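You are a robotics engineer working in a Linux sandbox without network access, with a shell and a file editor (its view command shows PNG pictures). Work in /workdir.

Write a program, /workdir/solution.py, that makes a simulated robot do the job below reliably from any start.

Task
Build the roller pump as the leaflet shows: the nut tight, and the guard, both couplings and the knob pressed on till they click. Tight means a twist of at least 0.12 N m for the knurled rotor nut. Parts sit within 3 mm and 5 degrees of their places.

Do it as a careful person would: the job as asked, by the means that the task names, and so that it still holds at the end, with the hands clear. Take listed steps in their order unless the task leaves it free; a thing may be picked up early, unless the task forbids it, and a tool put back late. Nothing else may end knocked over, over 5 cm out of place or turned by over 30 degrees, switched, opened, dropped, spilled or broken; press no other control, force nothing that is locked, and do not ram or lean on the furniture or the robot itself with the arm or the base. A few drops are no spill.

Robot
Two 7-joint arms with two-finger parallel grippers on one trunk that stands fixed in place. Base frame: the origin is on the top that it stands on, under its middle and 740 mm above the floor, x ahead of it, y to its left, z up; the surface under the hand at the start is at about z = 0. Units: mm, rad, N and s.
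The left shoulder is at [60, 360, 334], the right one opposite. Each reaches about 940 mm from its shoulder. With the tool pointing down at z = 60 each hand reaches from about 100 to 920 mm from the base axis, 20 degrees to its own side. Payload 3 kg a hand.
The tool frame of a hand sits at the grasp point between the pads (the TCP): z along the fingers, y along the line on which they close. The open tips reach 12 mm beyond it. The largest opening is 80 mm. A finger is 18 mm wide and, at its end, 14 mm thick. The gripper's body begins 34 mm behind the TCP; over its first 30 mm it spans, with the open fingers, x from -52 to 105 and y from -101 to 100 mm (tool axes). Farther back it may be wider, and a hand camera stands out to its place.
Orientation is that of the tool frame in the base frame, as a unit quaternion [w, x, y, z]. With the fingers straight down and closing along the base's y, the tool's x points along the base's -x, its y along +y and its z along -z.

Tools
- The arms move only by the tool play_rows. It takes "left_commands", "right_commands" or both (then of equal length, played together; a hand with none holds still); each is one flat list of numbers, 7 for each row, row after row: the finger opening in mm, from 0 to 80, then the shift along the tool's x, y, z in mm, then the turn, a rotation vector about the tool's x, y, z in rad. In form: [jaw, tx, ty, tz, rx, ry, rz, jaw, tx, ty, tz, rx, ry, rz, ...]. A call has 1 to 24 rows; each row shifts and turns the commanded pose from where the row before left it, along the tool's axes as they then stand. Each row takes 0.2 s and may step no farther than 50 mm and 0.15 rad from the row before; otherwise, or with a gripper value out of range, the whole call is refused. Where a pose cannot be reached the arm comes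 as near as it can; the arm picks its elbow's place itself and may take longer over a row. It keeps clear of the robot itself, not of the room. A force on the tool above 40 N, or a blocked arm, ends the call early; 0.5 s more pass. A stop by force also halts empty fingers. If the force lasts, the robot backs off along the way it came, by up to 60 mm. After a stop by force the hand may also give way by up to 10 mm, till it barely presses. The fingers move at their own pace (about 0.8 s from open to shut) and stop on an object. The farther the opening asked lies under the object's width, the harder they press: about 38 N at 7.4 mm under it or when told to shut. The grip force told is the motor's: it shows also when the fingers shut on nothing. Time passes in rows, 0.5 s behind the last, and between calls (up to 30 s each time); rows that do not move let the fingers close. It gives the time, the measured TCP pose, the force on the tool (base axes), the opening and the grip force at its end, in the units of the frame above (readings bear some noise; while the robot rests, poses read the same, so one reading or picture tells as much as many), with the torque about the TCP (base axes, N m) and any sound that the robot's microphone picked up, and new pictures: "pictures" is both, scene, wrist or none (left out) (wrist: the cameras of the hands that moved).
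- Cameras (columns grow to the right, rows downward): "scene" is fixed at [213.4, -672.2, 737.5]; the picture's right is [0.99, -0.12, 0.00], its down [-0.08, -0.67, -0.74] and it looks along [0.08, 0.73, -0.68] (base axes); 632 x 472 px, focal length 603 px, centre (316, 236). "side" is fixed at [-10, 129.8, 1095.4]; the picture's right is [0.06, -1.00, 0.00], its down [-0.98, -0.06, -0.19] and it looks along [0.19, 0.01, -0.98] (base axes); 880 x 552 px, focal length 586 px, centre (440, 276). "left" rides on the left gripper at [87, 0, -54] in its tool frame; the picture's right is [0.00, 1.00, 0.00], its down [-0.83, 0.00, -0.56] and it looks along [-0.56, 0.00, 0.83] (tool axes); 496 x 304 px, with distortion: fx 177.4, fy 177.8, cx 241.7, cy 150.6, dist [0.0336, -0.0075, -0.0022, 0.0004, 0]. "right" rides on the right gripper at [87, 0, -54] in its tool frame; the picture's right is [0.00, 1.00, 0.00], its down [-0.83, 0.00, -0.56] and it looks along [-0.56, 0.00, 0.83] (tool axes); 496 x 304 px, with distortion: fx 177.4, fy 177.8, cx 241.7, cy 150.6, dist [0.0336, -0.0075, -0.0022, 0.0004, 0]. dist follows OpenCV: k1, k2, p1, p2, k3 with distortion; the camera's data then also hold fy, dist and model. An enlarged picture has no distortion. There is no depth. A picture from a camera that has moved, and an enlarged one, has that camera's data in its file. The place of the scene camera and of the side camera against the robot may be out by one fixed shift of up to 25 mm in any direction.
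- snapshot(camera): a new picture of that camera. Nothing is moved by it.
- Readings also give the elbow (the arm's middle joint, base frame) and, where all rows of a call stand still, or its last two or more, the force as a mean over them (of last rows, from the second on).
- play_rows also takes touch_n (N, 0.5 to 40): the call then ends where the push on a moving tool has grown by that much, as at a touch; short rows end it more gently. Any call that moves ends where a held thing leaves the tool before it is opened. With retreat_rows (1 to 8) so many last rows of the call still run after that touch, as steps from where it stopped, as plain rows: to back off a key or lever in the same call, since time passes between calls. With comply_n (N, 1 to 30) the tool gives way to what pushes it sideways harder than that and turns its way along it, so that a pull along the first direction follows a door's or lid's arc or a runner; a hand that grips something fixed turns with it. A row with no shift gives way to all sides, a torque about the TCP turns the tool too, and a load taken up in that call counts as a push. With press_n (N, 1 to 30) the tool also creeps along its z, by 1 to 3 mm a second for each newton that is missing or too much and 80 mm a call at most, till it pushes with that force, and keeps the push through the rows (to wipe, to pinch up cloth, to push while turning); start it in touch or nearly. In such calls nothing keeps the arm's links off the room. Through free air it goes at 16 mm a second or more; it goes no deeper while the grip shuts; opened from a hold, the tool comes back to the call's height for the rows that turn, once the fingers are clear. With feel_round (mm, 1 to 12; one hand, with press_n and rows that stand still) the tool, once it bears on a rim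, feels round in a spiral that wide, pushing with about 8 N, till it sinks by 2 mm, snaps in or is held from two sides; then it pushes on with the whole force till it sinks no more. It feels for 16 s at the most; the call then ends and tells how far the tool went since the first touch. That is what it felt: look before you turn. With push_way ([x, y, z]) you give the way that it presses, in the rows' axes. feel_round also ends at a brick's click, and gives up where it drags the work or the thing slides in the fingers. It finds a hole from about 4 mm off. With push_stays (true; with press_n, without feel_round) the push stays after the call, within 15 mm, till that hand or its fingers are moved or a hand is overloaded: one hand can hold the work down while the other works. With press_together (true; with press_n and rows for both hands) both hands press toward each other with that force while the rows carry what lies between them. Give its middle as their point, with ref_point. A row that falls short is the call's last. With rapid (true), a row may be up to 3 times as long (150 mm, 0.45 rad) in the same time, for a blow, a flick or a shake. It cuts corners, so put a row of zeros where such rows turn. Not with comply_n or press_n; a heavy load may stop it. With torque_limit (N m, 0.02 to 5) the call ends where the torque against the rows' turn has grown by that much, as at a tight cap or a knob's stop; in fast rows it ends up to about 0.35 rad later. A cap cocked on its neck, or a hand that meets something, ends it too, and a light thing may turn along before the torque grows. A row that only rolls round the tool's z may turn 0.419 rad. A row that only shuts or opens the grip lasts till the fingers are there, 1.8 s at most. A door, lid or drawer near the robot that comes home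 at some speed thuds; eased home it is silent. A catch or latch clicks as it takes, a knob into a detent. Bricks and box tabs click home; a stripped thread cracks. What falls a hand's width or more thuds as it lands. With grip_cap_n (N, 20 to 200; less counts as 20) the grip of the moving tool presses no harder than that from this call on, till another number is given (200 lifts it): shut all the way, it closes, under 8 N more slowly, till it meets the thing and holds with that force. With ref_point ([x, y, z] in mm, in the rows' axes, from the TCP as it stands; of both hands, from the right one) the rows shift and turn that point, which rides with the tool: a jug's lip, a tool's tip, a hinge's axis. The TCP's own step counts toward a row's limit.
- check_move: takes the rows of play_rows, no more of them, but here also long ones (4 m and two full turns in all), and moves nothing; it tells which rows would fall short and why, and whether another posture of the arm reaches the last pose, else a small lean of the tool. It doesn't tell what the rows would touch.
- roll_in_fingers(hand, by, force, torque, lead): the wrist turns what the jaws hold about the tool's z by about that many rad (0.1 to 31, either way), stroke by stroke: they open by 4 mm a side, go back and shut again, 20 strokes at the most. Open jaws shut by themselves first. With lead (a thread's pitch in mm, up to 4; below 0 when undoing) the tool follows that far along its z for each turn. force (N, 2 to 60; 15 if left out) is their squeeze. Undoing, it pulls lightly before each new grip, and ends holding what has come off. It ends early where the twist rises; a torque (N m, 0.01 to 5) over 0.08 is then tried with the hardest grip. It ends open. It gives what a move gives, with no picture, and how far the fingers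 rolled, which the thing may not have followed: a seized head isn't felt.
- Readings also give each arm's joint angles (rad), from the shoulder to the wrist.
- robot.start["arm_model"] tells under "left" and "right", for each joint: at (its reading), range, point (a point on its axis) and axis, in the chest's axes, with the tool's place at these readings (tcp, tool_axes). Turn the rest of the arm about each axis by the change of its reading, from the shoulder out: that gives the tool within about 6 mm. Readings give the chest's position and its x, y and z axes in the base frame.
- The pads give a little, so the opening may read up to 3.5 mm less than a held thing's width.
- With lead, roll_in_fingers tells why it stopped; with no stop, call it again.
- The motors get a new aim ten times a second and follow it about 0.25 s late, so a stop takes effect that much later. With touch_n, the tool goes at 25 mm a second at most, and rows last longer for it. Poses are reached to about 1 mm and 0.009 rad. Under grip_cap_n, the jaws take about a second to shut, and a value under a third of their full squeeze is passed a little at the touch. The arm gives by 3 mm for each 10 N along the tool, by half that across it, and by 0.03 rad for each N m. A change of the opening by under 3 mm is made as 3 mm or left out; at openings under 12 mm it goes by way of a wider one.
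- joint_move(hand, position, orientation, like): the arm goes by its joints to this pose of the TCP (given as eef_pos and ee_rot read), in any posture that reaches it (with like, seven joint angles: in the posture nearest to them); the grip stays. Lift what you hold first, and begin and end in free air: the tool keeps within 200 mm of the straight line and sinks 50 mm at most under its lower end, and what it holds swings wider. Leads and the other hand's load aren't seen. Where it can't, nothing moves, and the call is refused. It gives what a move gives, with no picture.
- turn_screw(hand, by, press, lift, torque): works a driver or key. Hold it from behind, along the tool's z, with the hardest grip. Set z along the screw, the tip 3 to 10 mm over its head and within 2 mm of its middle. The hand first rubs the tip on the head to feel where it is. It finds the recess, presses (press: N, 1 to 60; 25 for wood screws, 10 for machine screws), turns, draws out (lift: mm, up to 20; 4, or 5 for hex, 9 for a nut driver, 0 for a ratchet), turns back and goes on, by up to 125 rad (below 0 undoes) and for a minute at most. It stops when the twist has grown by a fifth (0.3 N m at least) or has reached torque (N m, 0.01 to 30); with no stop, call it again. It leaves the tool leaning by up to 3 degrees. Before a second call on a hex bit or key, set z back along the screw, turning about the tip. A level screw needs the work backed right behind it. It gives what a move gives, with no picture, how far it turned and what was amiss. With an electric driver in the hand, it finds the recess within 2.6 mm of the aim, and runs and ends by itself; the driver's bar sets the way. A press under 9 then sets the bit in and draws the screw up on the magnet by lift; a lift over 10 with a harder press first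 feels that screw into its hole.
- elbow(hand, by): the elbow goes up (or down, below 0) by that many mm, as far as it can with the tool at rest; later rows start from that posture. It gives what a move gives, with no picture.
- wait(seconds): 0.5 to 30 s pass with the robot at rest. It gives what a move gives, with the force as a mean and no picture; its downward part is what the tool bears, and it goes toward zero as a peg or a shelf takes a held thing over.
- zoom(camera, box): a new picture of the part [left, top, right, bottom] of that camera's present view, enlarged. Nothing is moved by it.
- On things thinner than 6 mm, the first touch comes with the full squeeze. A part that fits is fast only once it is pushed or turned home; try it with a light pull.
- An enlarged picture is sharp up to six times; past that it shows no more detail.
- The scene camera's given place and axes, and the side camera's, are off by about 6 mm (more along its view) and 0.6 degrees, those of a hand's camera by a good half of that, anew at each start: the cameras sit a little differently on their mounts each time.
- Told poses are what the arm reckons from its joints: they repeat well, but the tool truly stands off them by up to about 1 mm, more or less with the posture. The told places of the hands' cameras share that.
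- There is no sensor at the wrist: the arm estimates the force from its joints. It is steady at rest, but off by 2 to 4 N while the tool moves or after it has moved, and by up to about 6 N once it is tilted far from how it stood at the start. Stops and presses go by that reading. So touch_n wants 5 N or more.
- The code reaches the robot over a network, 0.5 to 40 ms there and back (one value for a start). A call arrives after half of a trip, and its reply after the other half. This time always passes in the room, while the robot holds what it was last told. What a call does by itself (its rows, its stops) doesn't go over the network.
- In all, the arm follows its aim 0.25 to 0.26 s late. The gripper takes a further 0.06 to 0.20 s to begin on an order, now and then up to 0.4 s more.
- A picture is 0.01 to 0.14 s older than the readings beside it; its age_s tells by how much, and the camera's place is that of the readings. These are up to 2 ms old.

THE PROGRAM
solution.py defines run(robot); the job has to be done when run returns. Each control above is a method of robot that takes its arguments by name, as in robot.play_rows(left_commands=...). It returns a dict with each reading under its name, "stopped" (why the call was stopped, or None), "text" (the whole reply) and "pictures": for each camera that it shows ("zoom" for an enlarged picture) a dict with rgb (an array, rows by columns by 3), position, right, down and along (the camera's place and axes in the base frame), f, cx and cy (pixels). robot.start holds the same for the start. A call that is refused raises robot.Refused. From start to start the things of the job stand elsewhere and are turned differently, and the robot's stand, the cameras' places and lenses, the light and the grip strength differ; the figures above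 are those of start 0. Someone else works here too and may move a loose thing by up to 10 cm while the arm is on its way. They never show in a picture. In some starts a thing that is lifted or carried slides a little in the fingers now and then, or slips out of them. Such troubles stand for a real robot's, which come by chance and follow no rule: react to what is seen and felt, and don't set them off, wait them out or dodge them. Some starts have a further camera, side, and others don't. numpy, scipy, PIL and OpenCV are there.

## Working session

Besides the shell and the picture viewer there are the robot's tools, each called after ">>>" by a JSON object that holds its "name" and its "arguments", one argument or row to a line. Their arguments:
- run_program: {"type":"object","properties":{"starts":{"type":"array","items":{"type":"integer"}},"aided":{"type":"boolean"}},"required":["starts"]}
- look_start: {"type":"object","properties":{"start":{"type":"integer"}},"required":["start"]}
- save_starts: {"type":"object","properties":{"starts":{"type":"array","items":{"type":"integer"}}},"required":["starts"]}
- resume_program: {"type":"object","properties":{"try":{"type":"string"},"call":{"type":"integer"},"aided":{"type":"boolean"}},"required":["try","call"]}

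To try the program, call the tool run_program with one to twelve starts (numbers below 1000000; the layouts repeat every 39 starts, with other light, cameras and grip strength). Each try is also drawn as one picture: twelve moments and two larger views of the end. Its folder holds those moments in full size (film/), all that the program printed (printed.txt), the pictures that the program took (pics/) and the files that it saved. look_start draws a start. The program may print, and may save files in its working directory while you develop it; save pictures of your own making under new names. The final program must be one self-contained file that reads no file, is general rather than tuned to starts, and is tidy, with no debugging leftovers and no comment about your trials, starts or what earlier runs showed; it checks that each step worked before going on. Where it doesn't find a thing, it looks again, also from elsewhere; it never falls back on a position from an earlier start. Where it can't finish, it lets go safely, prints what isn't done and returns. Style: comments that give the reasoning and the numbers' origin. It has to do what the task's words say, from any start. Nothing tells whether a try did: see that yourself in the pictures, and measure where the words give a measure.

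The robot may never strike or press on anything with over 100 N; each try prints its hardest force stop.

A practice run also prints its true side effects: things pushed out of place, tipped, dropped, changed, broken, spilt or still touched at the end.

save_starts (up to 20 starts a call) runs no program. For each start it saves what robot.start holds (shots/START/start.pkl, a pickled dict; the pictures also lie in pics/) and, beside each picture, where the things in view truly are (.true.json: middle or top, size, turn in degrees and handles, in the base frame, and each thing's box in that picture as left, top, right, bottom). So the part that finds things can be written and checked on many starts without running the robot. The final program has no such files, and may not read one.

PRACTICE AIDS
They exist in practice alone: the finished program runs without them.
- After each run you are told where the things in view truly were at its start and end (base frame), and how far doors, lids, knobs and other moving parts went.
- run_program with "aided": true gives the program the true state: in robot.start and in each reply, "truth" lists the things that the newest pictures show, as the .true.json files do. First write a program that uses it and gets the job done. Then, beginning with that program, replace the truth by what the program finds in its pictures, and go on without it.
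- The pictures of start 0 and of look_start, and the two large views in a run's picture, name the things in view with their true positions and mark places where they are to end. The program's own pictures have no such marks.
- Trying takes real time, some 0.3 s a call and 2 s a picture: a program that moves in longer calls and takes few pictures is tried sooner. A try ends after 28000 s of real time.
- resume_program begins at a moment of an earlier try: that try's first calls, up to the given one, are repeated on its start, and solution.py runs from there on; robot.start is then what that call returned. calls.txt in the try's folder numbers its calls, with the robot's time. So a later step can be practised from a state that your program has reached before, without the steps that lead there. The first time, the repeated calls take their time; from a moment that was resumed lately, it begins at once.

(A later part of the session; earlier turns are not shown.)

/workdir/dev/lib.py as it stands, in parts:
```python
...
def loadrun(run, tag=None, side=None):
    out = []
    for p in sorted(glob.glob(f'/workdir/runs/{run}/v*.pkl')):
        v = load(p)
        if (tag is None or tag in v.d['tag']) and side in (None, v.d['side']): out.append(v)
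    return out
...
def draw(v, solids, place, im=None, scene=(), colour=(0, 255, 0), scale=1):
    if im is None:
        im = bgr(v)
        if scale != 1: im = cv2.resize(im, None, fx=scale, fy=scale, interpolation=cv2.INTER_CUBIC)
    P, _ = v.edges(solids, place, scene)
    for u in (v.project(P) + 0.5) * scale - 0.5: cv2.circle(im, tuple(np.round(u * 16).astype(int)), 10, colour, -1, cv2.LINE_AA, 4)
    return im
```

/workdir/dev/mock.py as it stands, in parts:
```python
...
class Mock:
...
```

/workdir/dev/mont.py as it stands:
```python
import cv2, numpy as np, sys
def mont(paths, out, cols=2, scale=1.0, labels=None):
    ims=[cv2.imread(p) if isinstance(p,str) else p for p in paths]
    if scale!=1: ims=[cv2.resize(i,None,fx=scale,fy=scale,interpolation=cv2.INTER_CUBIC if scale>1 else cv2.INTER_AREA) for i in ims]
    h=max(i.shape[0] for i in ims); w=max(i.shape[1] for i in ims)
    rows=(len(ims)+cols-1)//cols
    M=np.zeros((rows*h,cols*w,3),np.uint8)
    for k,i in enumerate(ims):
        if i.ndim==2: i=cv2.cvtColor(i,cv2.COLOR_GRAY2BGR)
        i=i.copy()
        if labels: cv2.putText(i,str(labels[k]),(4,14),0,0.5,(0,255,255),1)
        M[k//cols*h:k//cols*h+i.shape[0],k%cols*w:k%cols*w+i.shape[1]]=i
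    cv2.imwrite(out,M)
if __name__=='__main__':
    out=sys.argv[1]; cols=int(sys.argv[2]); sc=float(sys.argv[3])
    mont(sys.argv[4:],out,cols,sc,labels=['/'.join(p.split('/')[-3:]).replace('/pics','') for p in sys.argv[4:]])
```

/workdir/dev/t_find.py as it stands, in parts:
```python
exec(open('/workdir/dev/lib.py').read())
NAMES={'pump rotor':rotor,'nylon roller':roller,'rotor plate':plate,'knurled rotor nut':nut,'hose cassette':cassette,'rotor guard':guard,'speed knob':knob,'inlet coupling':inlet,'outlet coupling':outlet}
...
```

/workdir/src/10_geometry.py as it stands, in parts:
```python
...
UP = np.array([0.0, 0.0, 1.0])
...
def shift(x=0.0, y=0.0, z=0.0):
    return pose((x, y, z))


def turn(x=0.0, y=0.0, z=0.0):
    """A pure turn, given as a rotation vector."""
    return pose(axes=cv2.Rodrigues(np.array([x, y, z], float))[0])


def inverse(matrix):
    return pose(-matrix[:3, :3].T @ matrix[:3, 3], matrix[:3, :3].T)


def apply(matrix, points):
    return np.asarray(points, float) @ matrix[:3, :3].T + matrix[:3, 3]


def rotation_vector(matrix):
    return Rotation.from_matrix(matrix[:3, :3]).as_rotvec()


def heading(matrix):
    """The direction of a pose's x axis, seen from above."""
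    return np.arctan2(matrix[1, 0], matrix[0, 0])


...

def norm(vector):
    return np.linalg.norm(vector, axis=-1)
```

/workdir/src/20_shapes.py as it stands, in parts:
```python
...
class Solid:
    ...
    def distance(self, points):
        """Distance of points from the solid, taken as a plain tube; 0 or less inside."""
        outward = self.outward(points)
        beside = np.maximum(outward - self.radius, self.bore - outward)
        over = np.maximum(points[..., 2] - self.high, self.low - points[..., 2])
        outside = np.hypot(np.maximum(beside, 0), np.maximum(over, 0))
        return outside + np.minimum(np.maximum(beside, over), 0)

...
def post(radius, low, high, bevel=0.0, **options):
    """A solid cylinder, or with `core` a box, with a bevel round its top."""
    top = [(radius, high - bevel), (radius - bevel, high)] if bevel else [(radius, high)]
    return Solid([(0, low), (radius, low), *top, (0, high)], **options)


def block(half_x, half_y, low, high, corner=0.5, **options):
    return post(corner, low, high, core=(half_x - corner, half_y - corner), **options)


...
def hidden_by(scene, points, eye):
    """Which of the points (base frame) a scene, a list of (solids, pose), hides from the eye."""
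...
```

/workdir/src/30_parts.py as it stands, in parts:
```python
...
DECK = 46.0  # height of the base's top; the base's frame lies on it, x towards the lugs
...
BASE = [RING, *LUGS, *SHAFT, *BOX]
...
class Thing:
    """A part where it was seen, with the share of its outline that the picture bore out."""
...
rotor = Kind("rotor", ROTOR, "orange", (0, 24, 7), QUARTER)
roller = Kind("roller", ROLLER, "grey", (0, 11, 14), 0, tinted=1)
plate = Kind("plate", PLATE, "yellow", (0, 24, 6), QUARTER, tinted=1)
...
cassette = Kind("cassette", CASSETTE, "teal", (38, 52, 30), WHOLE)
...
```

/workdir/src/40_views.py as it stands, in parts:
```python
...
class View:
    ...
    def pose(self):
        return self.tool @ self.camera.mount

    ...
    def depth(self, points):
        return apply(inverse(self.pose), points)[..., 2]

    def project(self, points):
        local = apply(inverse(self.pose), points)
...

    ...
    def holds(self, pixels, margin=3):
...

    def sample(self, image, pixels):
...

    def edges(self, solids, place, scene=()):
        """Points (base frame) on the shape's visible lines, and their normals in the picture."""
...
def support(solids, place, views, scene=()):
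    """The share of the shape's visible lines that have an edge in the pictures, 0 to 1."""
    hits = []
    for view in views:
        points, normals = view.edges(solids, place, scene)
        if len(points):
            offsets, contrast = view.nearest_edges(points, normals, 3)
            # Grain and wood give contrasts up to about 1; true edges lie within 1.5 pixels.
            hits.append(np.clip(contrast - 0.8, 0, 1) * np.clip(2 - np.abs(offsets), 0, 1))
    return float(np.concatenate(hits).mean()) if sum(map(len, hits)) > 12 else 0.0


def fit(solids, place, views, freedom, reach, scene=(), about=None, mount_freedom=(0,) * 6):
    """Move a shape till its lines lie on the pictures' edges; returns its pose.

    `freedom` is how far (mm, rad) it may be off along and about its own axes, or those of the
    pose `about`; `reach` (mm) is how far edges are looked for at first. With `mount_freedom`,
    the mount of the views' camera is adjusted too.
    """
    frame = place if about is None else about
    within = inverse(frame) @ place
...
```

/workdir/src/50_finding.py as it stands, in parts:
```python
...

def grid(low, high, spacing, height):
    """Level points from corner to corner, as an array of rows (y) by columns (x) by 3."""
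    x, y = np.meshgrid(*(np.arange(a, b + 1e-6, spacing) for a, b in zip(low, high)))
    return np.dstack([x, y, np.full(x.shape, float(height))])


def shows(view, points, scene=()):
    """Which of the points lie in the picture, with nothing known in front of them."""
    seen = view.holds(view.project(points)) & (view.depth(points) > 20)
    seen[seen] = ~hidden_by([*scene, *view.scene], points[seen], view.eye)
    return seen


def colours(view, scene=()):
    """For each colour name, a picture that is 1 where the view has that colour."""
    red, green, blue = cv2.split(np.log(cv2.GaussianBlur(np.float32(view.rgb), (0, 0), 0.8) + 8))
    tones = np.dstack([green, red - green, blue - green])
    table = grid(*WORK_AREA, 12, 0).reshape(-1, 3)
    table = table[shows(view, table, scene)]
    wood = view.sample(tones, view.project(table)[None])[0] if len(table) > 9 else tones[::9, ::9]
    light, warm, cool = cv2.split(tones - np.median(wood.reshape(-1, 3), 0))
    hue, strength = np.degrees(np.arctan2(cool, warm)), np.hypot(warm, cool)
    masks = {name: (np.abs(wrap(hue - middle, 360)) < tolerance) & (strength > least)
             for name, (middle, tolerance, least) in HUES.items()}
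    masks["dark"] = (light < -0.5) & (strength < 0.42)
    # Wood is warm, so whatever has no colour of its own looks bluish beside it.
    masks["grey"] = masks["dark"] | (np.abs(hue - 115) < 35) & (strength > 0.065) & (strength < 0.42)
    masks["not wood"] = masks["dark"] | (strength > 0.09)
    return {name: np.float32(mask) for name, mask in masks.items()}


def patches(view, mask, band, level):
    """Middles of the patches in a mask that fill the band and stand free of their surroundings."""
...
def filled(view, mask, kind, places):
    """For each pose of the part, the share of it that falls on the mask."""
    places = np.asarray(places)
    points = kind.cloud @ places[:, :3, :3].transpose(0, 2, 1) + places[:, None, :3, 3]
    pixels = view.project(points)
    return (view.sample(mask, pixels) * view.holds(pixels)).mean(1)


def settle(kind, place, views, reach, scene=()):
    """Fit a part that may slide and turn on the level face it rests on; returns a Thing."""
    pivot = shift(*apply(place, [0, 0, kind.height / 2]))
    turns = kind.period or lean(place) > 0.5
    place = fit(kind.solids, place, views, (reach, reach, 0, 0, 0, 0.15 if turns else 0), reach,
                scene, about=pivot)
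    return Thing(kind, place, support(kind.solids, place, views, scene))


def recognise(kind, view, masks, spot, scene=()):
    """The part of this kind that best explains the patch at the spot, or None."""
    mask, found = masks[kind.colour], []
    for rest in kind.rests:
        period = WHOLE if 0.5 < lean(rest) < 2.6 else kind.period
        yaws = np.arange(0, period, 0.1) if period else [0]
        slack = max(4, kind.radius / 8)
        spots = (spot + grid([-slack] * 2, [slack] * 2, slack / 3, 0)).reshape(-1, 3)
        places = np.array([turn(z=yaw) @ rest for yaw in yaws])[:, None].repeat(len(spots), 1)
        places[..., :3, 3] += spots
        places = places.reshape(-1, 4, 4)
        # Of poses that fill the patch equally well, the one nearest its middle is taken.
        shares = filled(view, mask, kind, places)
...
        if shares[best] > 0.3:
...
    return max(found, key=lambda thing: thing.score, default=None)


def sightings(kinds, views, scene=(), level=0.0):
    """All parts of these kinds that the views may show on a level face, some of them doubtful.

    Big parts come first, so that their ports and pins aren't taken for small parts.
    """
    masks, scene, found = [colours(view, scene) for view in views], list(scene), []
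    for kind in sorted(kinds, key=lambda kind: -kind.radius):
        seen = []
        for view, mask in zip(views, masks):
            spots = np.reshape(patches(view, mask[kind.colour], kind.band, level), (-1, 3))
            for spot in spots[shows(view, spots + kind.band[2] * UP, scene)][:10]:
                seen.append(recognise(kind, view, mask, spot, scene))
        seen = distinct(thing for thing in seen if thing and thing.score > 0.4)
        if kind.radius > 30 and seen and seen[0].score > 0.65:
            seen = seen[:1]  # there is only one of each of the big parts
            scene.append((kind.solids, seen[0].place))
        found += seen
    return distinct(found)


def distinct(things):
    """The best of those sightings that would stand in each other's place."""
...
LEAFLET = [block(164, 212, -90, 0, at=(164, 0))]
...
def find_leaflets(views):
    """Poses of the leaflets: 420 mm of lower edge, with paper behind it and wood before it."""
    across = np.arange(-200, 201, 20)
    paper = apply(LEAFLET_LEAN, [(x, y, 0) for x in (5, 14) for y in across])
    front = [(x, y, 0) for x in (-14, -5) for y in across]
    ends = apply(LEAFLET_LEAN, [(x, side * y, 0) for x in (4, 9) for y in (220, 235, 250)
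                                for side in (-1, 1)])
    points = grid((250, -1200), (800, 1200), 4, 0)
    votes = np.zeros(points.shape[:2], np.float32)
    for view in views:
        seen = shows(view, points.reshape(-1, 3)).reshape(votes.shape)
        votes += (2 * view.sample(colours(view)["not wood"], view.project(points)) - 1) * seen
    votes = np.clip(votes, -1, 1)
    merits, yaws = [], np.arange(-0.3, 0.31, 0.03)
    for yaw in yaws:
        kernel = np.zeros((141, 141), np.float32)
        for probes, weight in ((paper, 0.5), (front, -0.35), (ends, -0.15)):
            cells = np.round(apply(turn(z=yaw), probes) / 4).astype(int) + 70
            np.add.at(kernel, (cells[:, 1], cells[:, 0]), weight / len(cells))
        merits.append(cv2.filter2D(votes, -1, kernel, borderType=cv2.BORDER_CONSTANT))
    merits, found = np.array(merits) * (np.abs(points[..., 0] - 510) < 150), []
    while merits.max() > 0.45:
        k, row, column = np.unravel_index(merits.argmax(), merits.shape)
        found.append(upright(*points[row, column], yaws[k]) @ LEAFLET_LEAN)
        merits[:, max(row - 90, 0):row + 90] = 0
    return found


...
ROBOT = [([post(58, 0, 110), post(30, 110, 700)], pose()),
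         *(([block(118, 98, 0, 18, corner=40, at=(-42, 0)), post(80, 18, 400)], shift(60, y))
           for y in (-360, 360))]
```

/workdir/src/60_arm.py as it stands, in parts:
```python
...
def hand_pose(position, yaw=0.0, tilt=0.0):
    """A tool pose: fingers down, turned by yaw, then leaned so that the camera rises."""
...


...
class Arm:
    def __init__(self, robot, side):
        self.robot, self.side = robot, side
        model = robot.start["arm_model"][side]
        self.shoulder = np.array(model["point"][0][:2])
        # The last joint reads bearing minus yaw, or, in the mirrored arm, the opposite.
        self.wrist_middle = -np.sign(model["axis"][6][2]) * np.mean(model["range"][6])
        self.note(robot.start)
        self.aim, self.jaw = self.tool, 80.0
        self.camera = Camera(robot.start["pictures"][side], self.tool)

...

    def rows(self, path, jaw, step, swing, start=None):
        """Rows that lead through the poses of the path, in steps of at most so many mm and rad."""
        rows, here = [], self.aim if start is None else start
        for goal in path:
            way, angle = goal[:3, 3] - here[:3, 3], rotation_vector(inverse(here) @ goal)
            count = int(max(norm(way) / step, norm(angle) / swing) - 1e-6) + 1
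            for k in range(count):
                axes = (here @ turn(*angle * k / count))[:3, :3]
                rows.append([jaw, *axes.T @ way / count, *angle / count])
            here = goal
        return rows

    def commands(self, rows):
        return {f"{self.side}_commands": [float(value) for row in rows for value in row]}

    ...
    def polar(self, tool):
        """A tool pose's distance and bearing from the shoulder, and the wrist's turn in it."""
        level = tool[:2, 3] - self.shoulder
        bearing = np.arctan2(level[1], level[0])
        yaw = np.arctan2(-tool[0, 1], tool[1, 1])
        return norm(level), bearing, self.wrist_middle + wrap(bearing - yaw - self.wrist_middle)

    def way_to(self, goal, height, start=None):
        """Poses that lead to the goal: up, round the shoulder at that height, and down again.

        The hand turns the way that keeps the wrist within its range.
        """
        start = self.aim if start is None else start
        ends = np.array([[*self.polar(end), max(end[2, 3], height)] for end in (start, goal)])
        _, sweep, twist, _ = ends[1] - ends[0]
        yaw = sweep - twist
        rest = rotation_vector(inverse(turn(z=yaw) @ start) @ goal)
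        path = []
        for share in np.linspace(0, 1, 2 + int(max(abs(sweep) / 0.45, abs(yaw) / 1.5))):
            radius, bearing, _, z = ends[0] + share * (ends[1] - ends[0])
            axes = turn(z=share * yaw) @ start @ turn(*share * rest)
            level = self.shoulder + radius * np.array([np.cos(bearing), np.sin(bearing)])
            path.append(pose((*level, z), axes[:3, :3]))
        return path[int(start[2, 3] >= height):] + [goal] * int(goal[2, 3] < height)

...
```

View /workdir/view/a.png

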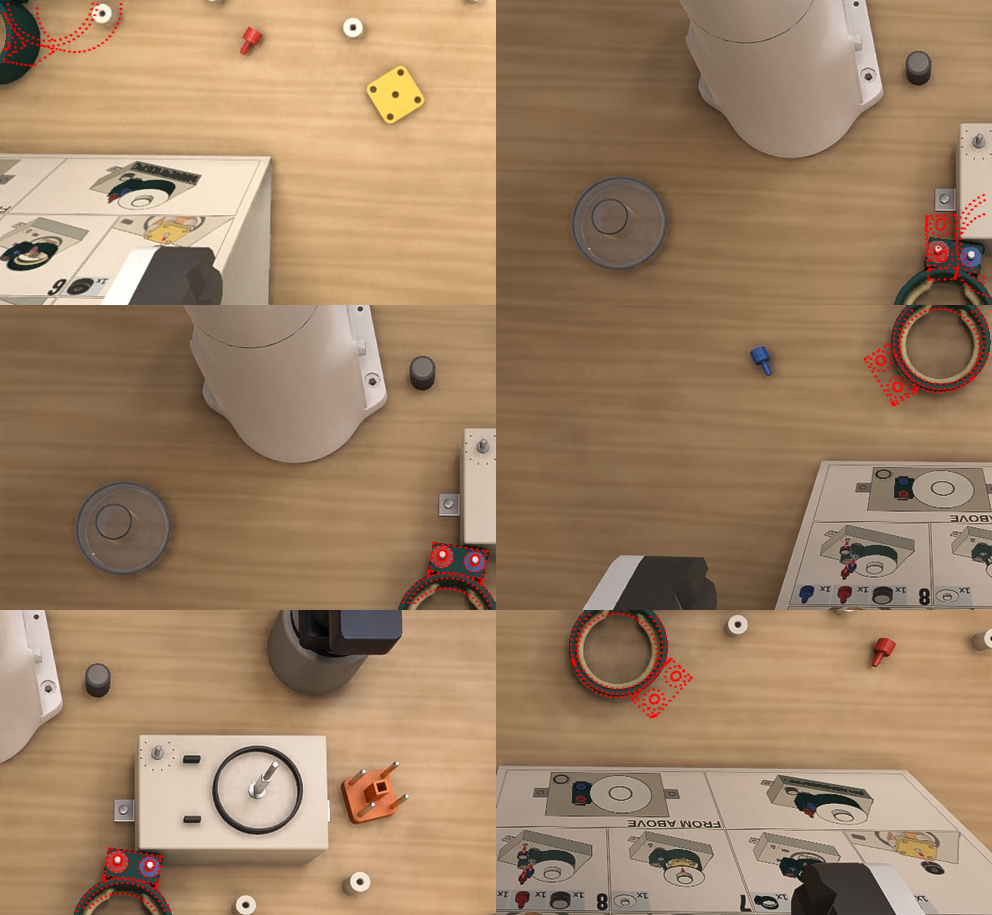

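```bash
cd /workdir && cat > /tmp/d.py <<'E'
exec(open('/workdir/dev/lib.py').read())
run='012_start8'
L=find_leaflets(loadrun(run,'whole')); scene=[(LEAFLET,p) for p in L]+ROBOT
views=loadrun(run,'survey'); B=sightings([base],views,scene,DECK); scene.append((BASE,B[0].place))
for v in views:
    m=colours(v,scene)
    for spot in patches(v,m['teal'],cassette.band,0):
        t=recognise(cassette,v,m,spot,scene)
        print(run,v.path[-8:],spot,shows(v,spot[None]+30*UP,scene),t and (t.place[:2,3],np.degrees(heading(t.place)).round(),round(t.score,2)))
E
python3 /tmp/d.py
```

```text
012_start8 v004.pkl [ 266.47 -117.81    0.  ] [False] (array([ 266.98, -118.04]), np.float64(-56.0), 0.2)
012_start8 v006.pkl [ 231.31 -154.      0.  ] [False] (array([ 239.94, -144.13]), np.float64(-97.0), 0.4)
012_start8 v006.pkl [ 289.31 -204.      0.  ] [False] (array([ 303.39, -202.39]), np.float64(171.0), 0.82)
012_start8 v007.pkl [ 305.05 -202.      0.  ] [ True] (array([ 304.18, -202.35]), np.float64(-58.0), 0.47)
012_start8 v007.pkl [ 265.05 -280.      0.  ] [False] None
012_start8 v008.pkl [ 289.08 -201.69    0.  ] [False] (array([ 303.27, -202.61]), np.float64(171.0), 0.84)
012_start8 v009.pkl [ 305.51 -202.65    0.  ] [ True] (array([ 304.06, -202.39]), np.float64(59.0), 0.49)
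012_start8 v009.pkl [495.51   5.35   0.  ] [False] (array([493.67,   0.23]), np.float64(173.0), 0.3)
012_start8 v009.pkl [ 265.51 -122.65    0.  ] [False] None
```

```bash
cd /workdir && python3 - <<'E'
p='src/20_shapes.py'; s=open(p).read()
s+='''

def gap(scene, points):
    """Distance of each point (base frame) from the nearest solid of a scene."""
    nearest = np.full(points.shape[:-1], np.inf)
    for solids, place in scene:
        local = apply(inverse(place), points)
        for solid in solids:
            nearest = np.minimum(nearest, solid.distance(local))
    return nearest
'''
open(p,'w').write(s)
p='src/40_views.py'; s=open(p).read()
s=s.replace('''            # Grain and wood give contrasts up to about 1; true edges lie within 1.5 pixels.
            hits.append(np.clip(contrast - 0.8, 0, 1) * np.clip(2 - np.abs(offsets), 0, 1))
''','''            found = (view.project(points) + offsets[:, None] * normals)[None]
            along = normals[:, ::-1] * [0.5, -0.5]
            crossing = norm(view.sample(view.lab, found + along) - view.sample(view.lab, found - along))
            # Grain and wood give contrasts up to about 1. A true edge lies within 1.5 pixels,
            # and the colour changes across it rather than along it.
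            hits.append(np.clip(contrast - 0.8 - 1.5 * crossing[0], 0, 1)
                        * np.clip(2 - np.abs(offsets), 0, 1))
''')
open(p,'w').write(s)
p='src/50_finding.py'; s=open(p).read()
s=s.replace('''            for spot in spots[shows(view, spots + kind.band[2] * UP, scene)][:10]:
                seen.append(recognise(kind, view, mask, spot, scene))
        seen = distinct(thing for thing in seen if thing and thing.score > 0.4)
''','''            hidden = hidden_by([*scene, *view.scene], spots + kind.band[2] * UP, view.eye)
            seen += [recognise(kind, view, mask, spot, scene) for spot in spots[~hidden][:10]]
        seen = distinct(thing for thing in seen
                        if thing and thing.score > 0.4 and gap(scene, thing.middle) > 3)
''')
s=s.replace('''            found.append(settle(kind, places[best], [view], 5, scene))
''','''            thing = settle(kind, places[best], [view], 5, scene)
            thing.score *= 0.7 + 0.3 * view.holds(view.project(apply(thing.place, kind.cloud))).mean()
            found.append(thing)
''')
s=s.replace('''    masks["not wood"]''','''    masks["white"] = masks["grey"] & (light > -0.15)
    masks["not wood"]''')
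s=s.replace("seen[0].score > 0.65","seen[0].score > 0.6")
s=s.replace("< 150), []","< 120), []").replace("points[..., 0] - 510","points[..., 0] - 490")
open(p,'w').write(s)
p='src/30_parts.py'; s=open(p).read()
s=s.replace('ROLLER, "grey"','ROLLER, "white"')
open(p,'w').write(s)
E
python3 dev/t_find.py
```

```text
14 leaflet [[7.0, 836.0, 2], [3.0, -12.0, 0]] base [([278.0, -25.0], -90, np.float64(0.82))]
    rot0.68/-1 rol0.86 rol0.89 rol0.87 rol0.89 pla0.96/0 cas0.86/0 nut0.98 gua1.00 inl0.60/0 out0.56/-0 kno1.00
   extra  5s
19 leaflet [[1.0, 5.0, 0], [13.0, 673.0, 2]] base [([226.0, 17.0], -90, np.float64(0.94))]
    rot0.83/-1 MISS roller[ 26. 207.] rol0.82 rol0.83 rol0.84 pla0.98/-0 cas0.45/5 nut0.99 gua1.00 inl0.64/-0 out0.97/-1 kno1.00
   extra kno219,642:0.53 5s
2 leaflet [[1.0, 843.0, -2], [1.0, -5.0, 0]] base [([276.0, -126.0], -90, np.float64(0.8))]
    rot0.78/0 rol0.80 rol0.80 rol0.79 rol0.88 pla0.93/-0 cas0.85/-0 nut0.95 gua0.98 inl0.61/-0 out0.62/3 kno0.84
   extra  4s
20 leaflet [[4.0, 1.0, 0], [48.0, 749.0, 0]] base [([280.0, 172.0], -90, np.float64(0.82))]
    rot0.81/0 MISS roller[348. 477.] rol0.44 MISS roller[ 95. 197.] rol0.99 pla0.91/-0 cas0.78/-0 nut0.86 gua1.00 inl0.57/0 out0.68/-1 kno1.00
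   extra out186,-644:0.64 5s
23 leaflet [[2.0, -7.0, 0], [14.0, 881.0, 2]] base [([275.0, -32.0], -90, np.float64(0.78))]
    rot0.67/1 rol0.86 rol0.95 rol0.85 rol0.88 pla0.99/0 cas0.85/1 nut0.94 gua0.88 inl0.75/0 out0.73/-1 kno0.91
   extra  5s
35 leaflet [[-4.0, -1.0, 1], [0.0, 839.0, 4]] base [([177.0, 23.0], -90, np.float64(0.95))]
    rot0.82/0 rol0.87 MISS roller[215. 311.] rol0.87 rol0.84 pla1.00/0 cas0.83/0 nut0.95 gua1.00 inl0.54/-0 out0.79/-3 kno0.97
   extra kno210,310:0.58 6s
38 leaflet [[-5.0, 811.0, 0], [3.0, -1.0, 0]] base [([279.0, -31.0], -90, np.float64(0.83))]
    rot0.81/1 MISS roller[170.  23.] rol0.86 rol0.79 MISS roller[112. 207.] pla1.00/-0 cas0.83/-0 nut1.00 gua0.95 inl0.69/-2 out0.72/-4 kno1.00
   extra  4s
4 leaflet [[0.0, -2.0, 0], [20.0, 926.0, 2]] base [([277.0, 70.0], -90, np.float64(0.83))]
    rot0.67/-0 rol0.84 MISS roller[146. 272.] rol0.85 rol0.93 pla1.00/0 cas0.90/-0 nut0.94 gua1.00 inl0.85/-0 out0.69/-1 kno1.00
   extra  5s
8 leaflet [[-3.0, -12.0, 0], [-3.0, 828.0, 0]] base [([174.0, -77.0], -90, np.float64(0.89))]
    rot0.81/-0 rol0.84 MISS roller[278. -81.] rol0.80 rol0.84 pla1.00/-0 cas0.71/-0 MISS nut[ 11. 256.] gua0.91 inl0.61/0 out0.76/1 kno0.94
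   extra  5s
9 leaflet [[-5.0, 802.0, 0], [-1.0, -6.0, 0]] base [([273.0, -132.0], -91, np.float64(0.83))]
    rot0.83/-0 rol0.71 rol0.84 rol0.83 rol0.42 pla0.99/-0 cas0.84/-1 nut1.00 gua0.95 inl0.82/1 out0.90/-1 kno0.94
   extra rol360,350:0.52 4s
```

```bash
cd /workdir && sed -i 's/ROLLER, "white"/ROLLER, "grey"/' src/30_parts.py && sed -i '/masks\["white"\]/d' src/50_finding.py && python3 dev/t_find.py | grep -v leaflet; cat > /tmp/d.py <<'E'
exec(open('/workdir/dev/lib.py').read())
ims=[]
for run,kind,at in (('012_start19',cassette,(371,-42)),('012_start8',nut,(11,256))):
  L=find_leaflets(loadrun(run,'whole')); scene=[(LEAFLET,p) for p in L]+ROBOT
  views=loadrun(run,'survey'); B=sightings([base],views,scene,DECK); scene.append((BASE,B[0].place))
  for v in views:
    m=colours(v,scene)
    for spot in patches(v,m[kind.colour],kind.band,0):
        if norm(spot[:2]-at)>25: continue
        t=recognise(kind,v,m,spot,scene)
        print(run,v.path[-8:],spot,hidden_by(scene+v.scene,spot[None]+kind.band[2]*UP,v.eye),t and (t.place[:2,3],np.degrees(heading(t.place)).round(),round(t.score,2),gap(scene,t.middle)))
        if t: ims.append(draw(v,kind.solids,t.place,scene=scene,colour=(0,0,255)))
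mont(ims[:4],'/workdir/view/a.png',2,1)
E
python3 /tmp/d.py
```

```text
    rot0.68/-1 rol0.87 rol0.89 rol0.87 rol0.88 pla0.96/0 cas0.86/0 nut0.98 gua1.00 inl0.60/0 out0.56/-0 kno1.00
   extra rol441,536:0.59 5s
    rot0.83/-1 rol0.82 rol0.82 rol0.83 rol0.84 pla0.98/-0 cas0.45/5 nut0.99 gua1.00 inl0.64/-0 out0.97/-1 kno1.00
   extra kno219,642:0.53 rol385,589:0.52 5s
    rot0.78/0 rol0.81 rol0.80 rol0.83 rol0.90 pla0.93/-0 cas0.85/-0 nut0.95 gua0.98 inl0.61/-0 out0.62/3 kno0.84
   extra rol436,433:0.58 4s
    rot0.81/0 rol0.86 rol0.84 rol0.84 rol0.99 pla0.91/-0 cas0.78/-0 nut0.86 gua1.00 inl0.57/0 out0.68/-1 kno1.00
   extra out186,-644:0.64 5s
    rot0.67/1 rol0.86 rol0.93 rol0.86 rol0.88 pla0.99/0 cas0.85/1 nut0.94 gua0.88 inl0.75/0 out0.73/-1 kno0.91
   extra rol434,535:0.58 5s
    rot0.82/0 rol0.76 MISS roller[215. 311.] rol0.87 rol0.84 pla1.00/0 cas0.83/0 nut0.95 gua1.00 inl0.54/-0 out0.79/-3 kno0.97
   extra kno210,310:0.58 rol331,587:0.53 7s
    rot0.81/1 rol0.84 rol0.89 rol0.81 rol0.73 pla1.00/-0 cas0.83/-0 nut1.00 gua0.95 inl0.69/-2 out0.72/-4 kno1.00
   extra  5s
    rot0.67/-0 rol0.85 rol0.92 rol0.85 rol0.93 pla1.00/0 cas0.90/-0 nut0.94 gua1.00 inl0.85/-0 out0.69/-1 kno1.00
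   extra rol436,638:0.60 6s
    rot0.81/-0 rol0.85 rol0.86 rol0.80 rol0.84 pla1.00/-0 cas0.71/-0 MISS nut[ 11. 256.] gua0.91 inl0.61/0 out0.76/1 kno0.94
   extra rol337,489:0.58 5s
    rot0.83/-0 rol0.71 rol0.75 rol0.82 rol0.84 pla0.99/-0 cas0.84/-1 nut1.00 gua0.95 inl0.82/1 out0.90/-1 kno0.94
   extra rol435,435:0.57 rol360,350:0.52 5s
012_start19 v004.pkl [371.17 -40.15   0.  ] [False] (array([372.  , -47.75]), np.float64(143.0), np.float64(0.39), np.float64(87.93079863568714))
012_start19 v009.pkl [375.15 -46.24   0.  ] [False] (array([376.74, -42.64]), np.float64(152.0), np.float64(0.45), np.float64(83.5411138754873))
012_start8 v001.pkl [ 26. 261.   0.] [False] (array([ 20.72, 259.9 ]), np.float64(0.0), np.float64(0.46), np.float64(2.102613166571018))
012_start8 v001.pkl [ 12. 261.   0.] [False] (array([ 11.71, 259.28]), np.float64(0.0), np.float64(1.0), np.float64(2.7161050387920795))
012_start8 v003.pkl [ 20.73 261.69   0.  ] [False] (array([ 18.66, 259.13]), np.float64(0.0), np.float64(0.35), np.float64(2.8651963810055463))
```

View /workdir/view/a.png

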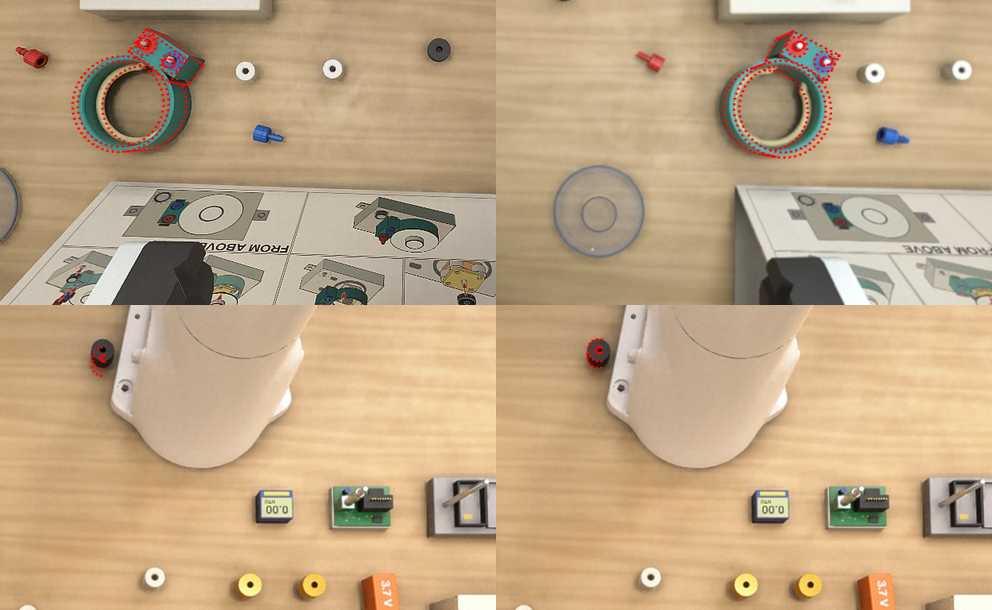

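```bash
cd /workdir && python3 - <<'E'
p='src/50_finding.py'; s=open(p).read()
s=s.replace('''        # Of poses that fill the patch equally well, the one nearest its middle is taken.
        shares = filled(view, mask, kind, places)
        best = (shares - 0.002 * np.tile(norm(spots - spot), len(yaws))).argmax()
        if shares[best] > 0.3:
            thing = settle(kind, places[best], [view], 5, scene)''','''        shares = filled(view, mask, kind, places)
        if shares.max() > 0.25:
            thing = settle(kind, places[shares.argmax()], [view], 5, scene)''')
s=s.replace('''    mask, found = masks[kind.colour], []
''','''    # Blurred by 2 mm, a patch is filled best by a pose that is centred on it.
    mask, found = cv2.GaussianBlur(masks[kind.colour], (0, 0), 2 * view.focal / view.depth(spot)), []
''')
a=s.index('ROBOT = ')
s=s[:a]+'''FOOT = [block(80, 80, 0, 15, at=(-80, 0)), block(22, 95, 0, 15, corner=15), post(76, 0, 400)]
ROBOT = [([post(58, 0, 110), post(30, 110, 700)], pose()),
         (FOOT, shift(60, 360)), (FOOT, shift(60, -360))]
'''
open(p,'w').write(s)
E
python3 dev/t_find.py | grep -v leaflet
```

```text
    rot0.69/-1 rol0.87 rol0.89 rol0.87 rol0.88 pla0.96/0 cas0.85/0 nut0.97 gua1.00 inl0.52/0 out0.56/-0 kno1.00
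   extra rol441,536:0.59 5s
    rot0.83/-1 rol0.83 rol0.82 rol0.83 rol0.83 pla0.98/-0 cas0.44/4 nut0.98 gua1.00 inl0.64/-0 out0.91/-1 kno1.00
   extra kno219,642:0.53 rol385,589:0.52 5sTraceback (most recent call last):
  File "/workdir/dev/t_find.py", line 11, in <module>
    scene.append((BASE,B[0].place))
                       ~^^^
IndexError: list index out of range
```

```bash
cd /workdir && python3 - <<'E'
p='src/40_views.py'; s=open(p).read()
s=s.replace('''def fit(solids''','''def slide(solids, place, view, reach, scene=()):
    """The pose, shifted level by up to `reach`, that lays most of the shape's lines on edges."""
    points, normals = view.edges(solids, place, scene)
    if len(points) < 5:
        return place
    shifts = grid([-reach] * 2, [reach] * 2, reach / 8, 0).reshape(-1, 3)
    pixels = view.project(points + shifts[:, None])
    across = normals * max(0.75, reach / 12 * view.focal / view.depth(place[:3, 3]))
    contrast = norm(view.sample(view.lab, pixels + across) - view.sample(view.lab, pixels - across))
    return shift(*shifts[np.sqrt(np.minimum(contrast, 15)).mean(1).argmax()]) @ place


def fit(solids''')
open(p,'w').write(s)
p='src/50_finding.py'; s=open(p).read()
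a=s.index('def grid('); b=s.index('def shows(')
g=s[a:b]; s=s[:a]+s[b:]
open('src/10_geometry.py','a').write('\n'+g.rstrip('\n')+'\n')
s=s.replace('''    # Blurred by 2 mm, a patch is filled best by a pose that is centred on it.
    mask, found = cv2.GaussianBlur(masks[kind.colour], (0, 0), 2 * view.focal / view.depth(spot)), []
''','''    # Blurred by a millimetre, a patch is filled best by a pose that is centred on it.
    mask, found = cv2.GaussianBlur(masks[kind.colour], (0, 0), view.focal / view.depth(spot)), []
''')
s=s.replace('''def settle(kind, place, views, reach, scene=()):
    """Fit a part that may slide and turn on the level face it rests on; returns a Thing."""
''','''def settle(kind, place, view, reach, scene=()):
    """Fit a part that may slide and turn on the level face it rests on; returns a Thing."""
    place = slide(kind.solids, place, view, reach, scene)
''').replace('''    place = fit(kind.solids, place, views, (reach, reach, 0, 0, 0, 0.15 if turns else 0), reach,
                scene, about=pivot)
    return Thing(kind, place, support(kind.solids, place, views, scene))''','''    freedom = 3, 3, 0, 0, 0, 0.15 if turns else 0
    place = fit(kind.solids, place, [view], freedom, 2 + kind.radius / 25, scene, about=pivot)
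    return Thing(kind, place, support(kind.solids, place, [view], scene))''').replace("[view], 5, scene)","view, slack, scene)").replace("shares.max() > 0.25","shares.max() > 0.2")
open(p,'w').write(s)
E
tail -5 src/10_geometry.py; python3 dev/t_find.py | grep -v leaflet
```

```text
def grid(low, high, spacing, height):
    """Level points from corner to corner, as an array of rows (y) by columns (x) by 3."""
    x, y = np.meshgrid(*(np.arange(a, b + 1e-6, spacing) for a, b in zip(low, high)))
    return np.dstack([x, y, np.full(x.shape, float(height))])
    rot0.68/-1 rol0.85 rol0.89 rol0.86 rol0.90 pla0.96/0 cas0.85/0 nut0.98 gua1.00 inl0.54/0 out0.56/-0 kno1.00
   extra nut286,477:0.55 rol442,541:0.52 7s
    rot0.85/-1 rol0.84 rol0.84 rol0.84 rol0.85 pla0.98/-0 cas0.86/0 nut0.99 gua1.00 inl0.69/-1 out0.95/-1 kno1.00
   extra rol385,591:0.57 7s
    rot0.77/0 rol0.83 rol0.81 rol0.84 rol0.89 pla0.93/-0 cas0.82/0 nut0.95 gua0.96 inl0.66/-0 out0.61/3 kno0.85
   extra kno361,351:0.65 kno435,432:0.58 7s
    rot0.81/0 rol0.87 rol0.85 rol0.85 rol1.00 pla0.91/-0 cas0.78/-0 nut0.91 gua1.00 inl0.60/0 out0.68/-1 kno1.00
   extra  7s
    rot0.68/1 rol0.88 rol0.95 rol0.86 rol0.90 pla0.99/0 cas0.85/1 nut0.94 gua0.90 inl0.75/0 out0.80/-1 kno0.91
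   extra rol226,-156:0.60 nut279,475:0.54 rol434,539:0.50 7s
    rot0.83/0 rol0.78 rol0.86 rol0.87 rol0.83 pla1.00/0 cas0.83/0 nut0.96 gua1.00 inl0.58/-0 out0.81/2 kno1.00
   extra nut254,508:0.94 nut256,568:0.54 rol330,593:0.53 10s
    rot0.82/1 rol0.84 rol0.88 rol0.82 rol0.77 pla1.00/-0 cas0.84/-0 nut1.00 gua0.95 inl0.69/-2 out0.74/1 kno1.00
   extra nut277,474:0.55 7s
    rot0.69/-0 rol0.85 rol0.93 rol0.85 rol0.92 pla1.00/0 cas0.90/-0 nut0.95 gua1.00 inl0.88/-0 out0.67/-1 kno1.00
   extra rol435,639:0.59 rol282,574:0.58 kno278,591:0.55 nut361,552:0.51 8s
    rot0.80/-0 rol0.84 rol0.86 rol0.81 rol0.88 pla1.00/-0 cas0.70/-0 nut0.97 gua0.91 inl0.64/0 out0.75/1 kno0.96
   extra rol336,493:0.50 8s
    rot0.83/-0 rol0.89 rol0.76 rol0.82 rol0.89 pla0.99/-0 cas0.84/-1 nut1.00 gua0.95 inl0.82/1 out0.90/-1 kno0.97
   extra kno360,348:0.68 nut436,431:0.53 nut281,370:0.52 7s
```

```bash
cd /workdir && python3 - <<'E'
p='src/50_finding.py'; s=open(p).read()
s=s.replace('masks["dark"] = (light < -0.5) & (strength < 0.42)','masks["dark"] = (light < -0.5) & (strength < 0.42) & (cool > -0.03)')
open(p,'w').write(s)
p='src/10_geometry.py'; s=open(p).read()
s=s.replace('''def norm(vector):''','''def between(start, path, step, swing):
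    """Poses from the start through the path, at most so many mm and rad apart."""
    poses = [start]
    for goal in path:
        here = poses[-1]
        way, angle = goal[:3, 3] - here[:3, 3], rotation_vector(inverse(here) @ goal)
        count = int(max(norm(way) / step, norm(angle) / swing) - 1e-6) + 1
        poses += [shift(*way * k / count) @ here @ turn(*angle * k / count)
                  for k in range(1, count + 1)]
    return poses


def norm(vector):''')
s=s.replace('''    return np.asarray(points, float) @ matrix[:3, :3].T + matrix[:3, 3]
''','''    return np.asarray(points, float) @ matrix[:3, :3].T + matrix[:3, 3]


def apply_each(matrices, points):
    """The points in each of the poses: an array of poses by points by 3."""
    matrices = np.asarray(matrices)
    return points @ matrices[:, :3, :3].transpose(0, 2, 1) + matrices[:, None, :3, 3]
''')
open(p,'w').write(s)
p='src/50_finding.py'; s=open(p).read()
s=s.replace('''    places = np.asarray(places)
    points = kind.cloud @ places[:, :3, :3].transpose(0, 2, 1) + places[:, None, :3, 3]
    pixels = view.project(points)
''','''    pixels = view.project(apply_each(places, kind.cloud))
''')
open(p,'w').write(s)
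p='src/60_arm.py'; s=open(p).read()
a=s.index('    def rows('); b=s.index('    def commands(')
s=s[:a]+'''    def rows(self, path, jaw, step, swing):
        """Rows that lead through the poses of the path, in steps of at most so many mm and rad."""
        steps = [inverse(a) @ b for a, b in itertools.pairwise(between(self.aim, path, step, swing))]
        return [[jaw, *change[:3, 3], *rotation_vector(change)] for change in steps]

'''+s[b:]
s=s.replace("self.shoulder = np.array(model[\"point\"][0][:2])","self.shoulder = np.add(model[\"point\"][0], robot.start[\"chest position\"])")
s=s.replace("tool[:2, 3] - self.shoulder","tool[:2, 3] - self.shoulder[:2]").replace("level = self.shoulder + radius","level = self.shoulder[:2] + radius")
open(p,'w').write(s)
E
cat > src/70_planning.py <<'E'

# ---------------------------------------------------------------------------------------------
# Choosing poses and ways. check_move knows the robot but not the room, so the room is checked
# here, with the hand as a cluster of balls.
# ---------------------------------------------------------------------------------------------

FINGER_BALLS = 40  # the first so many of the hand's balls are the fingers


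def hand_balls(opening):
    """Rows of x, y, z (tool frame) and radius; all but the fingers have 2 mm to spare."""
    half = opening / 2
    tips = [(x, side * (half + y), z, 4)
            for side in (-1, 1) for x in (-5, 0, 5) for y in (4, 10) for z in (8, 2, -4)]
    stems = [(0, side * (half + y), z, 12) for side in (-1, 1) for y, z in ((14, -16), (17, -29))]
    body = [(x, y, z, 22) for x in (-11, 11) for y in np.linspace(-82, 82, 9) for z in (-57, -83)]
    camera = [(92, 0, -62, 22), (62, 0, -80, 20), (-40, -12, -69, 18), (-40, 12, -69, 18)]
    flange = [(0, 0, -130, 48), (0, 0, -170, 55), (0, 0, -215, 62), (0, 0, -255, 62)]
    return np.array(tips + stems + body + camera + flange, float)


def wrists(arm, tools):
    """Where the forearm ends: 207 mm behind the TCP, and 88 mm aside towards the elbow."""
    axes = tools[:, :3, 2]
    behind = tools[:, :3, 3] - 207 * axes
    aside = arm.shoulder + 250 * UP - behind
    aside -= axes * (aside * axes).sum(1, keepdims=True)
    return behind + 88 * aside / norm(aside)[:, None]


def clearance(arm, tools, opening, scene, load=()):
    """For each tool pose, the least gap from the hand and its load (points) to the scene."""
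    tools = np.asarray(tools)
    balls = np.vstack([hand_balls(opening), np.pad(np.reshape(load, (-1, 3)), ((0, 0), (0, 1)))])
    centres = np.concatenate([apply_each(tools, balls[:, :3]), wrists(arm, tools)[:, None]], 1)
    radii = np.append(balls[:, 3], 68)
    gaps = gap(scene, centres) - radii
    bulky = np.flatnonzero(radii > 12)  # fingers and load are meant to come down to the table
    return np.minimum(gaps.min(1), (centres[:, bulky, 2] - radii[bulky]).min(1))


def awkwardness(arm, tools):
    """A guess at how hard each pose is for the arm, to try the likely ones first; 0 is easy."""
    tools = np.asarray(tools)
    # Folded, the arm brings its wrist to 200 mm from the shoulder; stretched, to 720 mm.
    stretch = norm(wrists(arm, tools) - arm.shoulder)
    cost = np.maximum(280 - stretch, 0) / 25 + np.maximum(stretch - 660, 0) / 15
    twist = np.array([arm.polar(tool)[2] - arm.wrist_middle for tool in tools])
    cost += 0.04 * twist ** 2 + 6 * np.maximum(np.abs(twist) - 2.4, 0)
    balls = hand_balls(40)[FINGER_BALLS:]
    gaps = gap(ROBOT + SHOULDER_HOUSINGS, apply_each(tools, balls[:, :3])) - balls[:, 3]
    return cost + np.maximum(40 - gaps.min(1), 0) / 12


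SHOULDER_HOUSINGS = [([post(115, 270, 400)], shift(60, y)) for y in (-360, 360)]
E
cat > /tmp/d.py <<'E'
exec(open('/workdir/dev/lib.py').read())
from mock import Mock
m=Mock(15); arms={s:Arm(m,s) for s in('left','right')}
rows=[]
for run in ('013','014'):
  for l in open(f'/workdir/runs/{run}_start15/texts.txt'):
    s,x,y,k,t=l.split(' ',4); x,y=int(x),int(y)
    if '/' in k:
        tilt,d=map(float,k.split('/')); g=hand_pose((x,y,15),np.arctan2(y-360*np.sign(y),x-60)+np.radians(d)+np.pi*(tilt<0),tilt)
    else: g=hand_pose((x,y,15),np.radians(float(k)))
    a=arms[s]; G=np.array([g]); balls=hand_balls(40)[FINGER_BALLS:]
    rows.append((run,s,x,y,awkwardness(a,G)[0],'every' in t,norm(wrists(a,G)-a.shoulder)[0],(gap(ROBOT+SHOULDER_HOUSINGS,apply_each(G,balls[:,:3]))-balls[:,3]).min(),a.polar(g)[2]-a.wrist_middle,t))
A=np.array([r[4:9] for r in rows],float)
for name,col,edges in (('cost',0,[0,.5,1,2,3,4,5,6,8,12,99]),('stretch',2,[0,170,190,200,210,220,240,260,300,640,680,700,720,740,999]),('gap',3,[-99,-40,-20,-10,0,10,20,30,40,60,999])):
    print(name,' '.join(f'{a}..:{int(A[(A[:,col]>=a)&(A[:,col]<b),1].sum())}/{((A[:,col]>=a)&(A[:,col]<b)).sum()}' for a,b in zip(edges,edges[1:])))
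E
python3 /tmp/d.py
```

```text
cost 0..:62/62 0.5..:15/16 1..:42/51 2..:28/55 3..:24/55 4..:26/98 5..:16/79 6..:8/184 8..:2/243 12..:0/141
stretch 0..:0/214 170..:0/86 190..:0/32 200..:3/28 210..:0/10 220..:7/12 240..:24/39 260..:29/55 300..:148/330 640..:8/38 680..:1/14 700..:2/23 720..:1/7 740..:0/95
gap -99..:0/152 -40..:8/174 -20..:12/94 -10..:19/80 0..:23/76 10..:16/82 20..:20/62 30..:25/56 40..:57/128 60..:43/80
```

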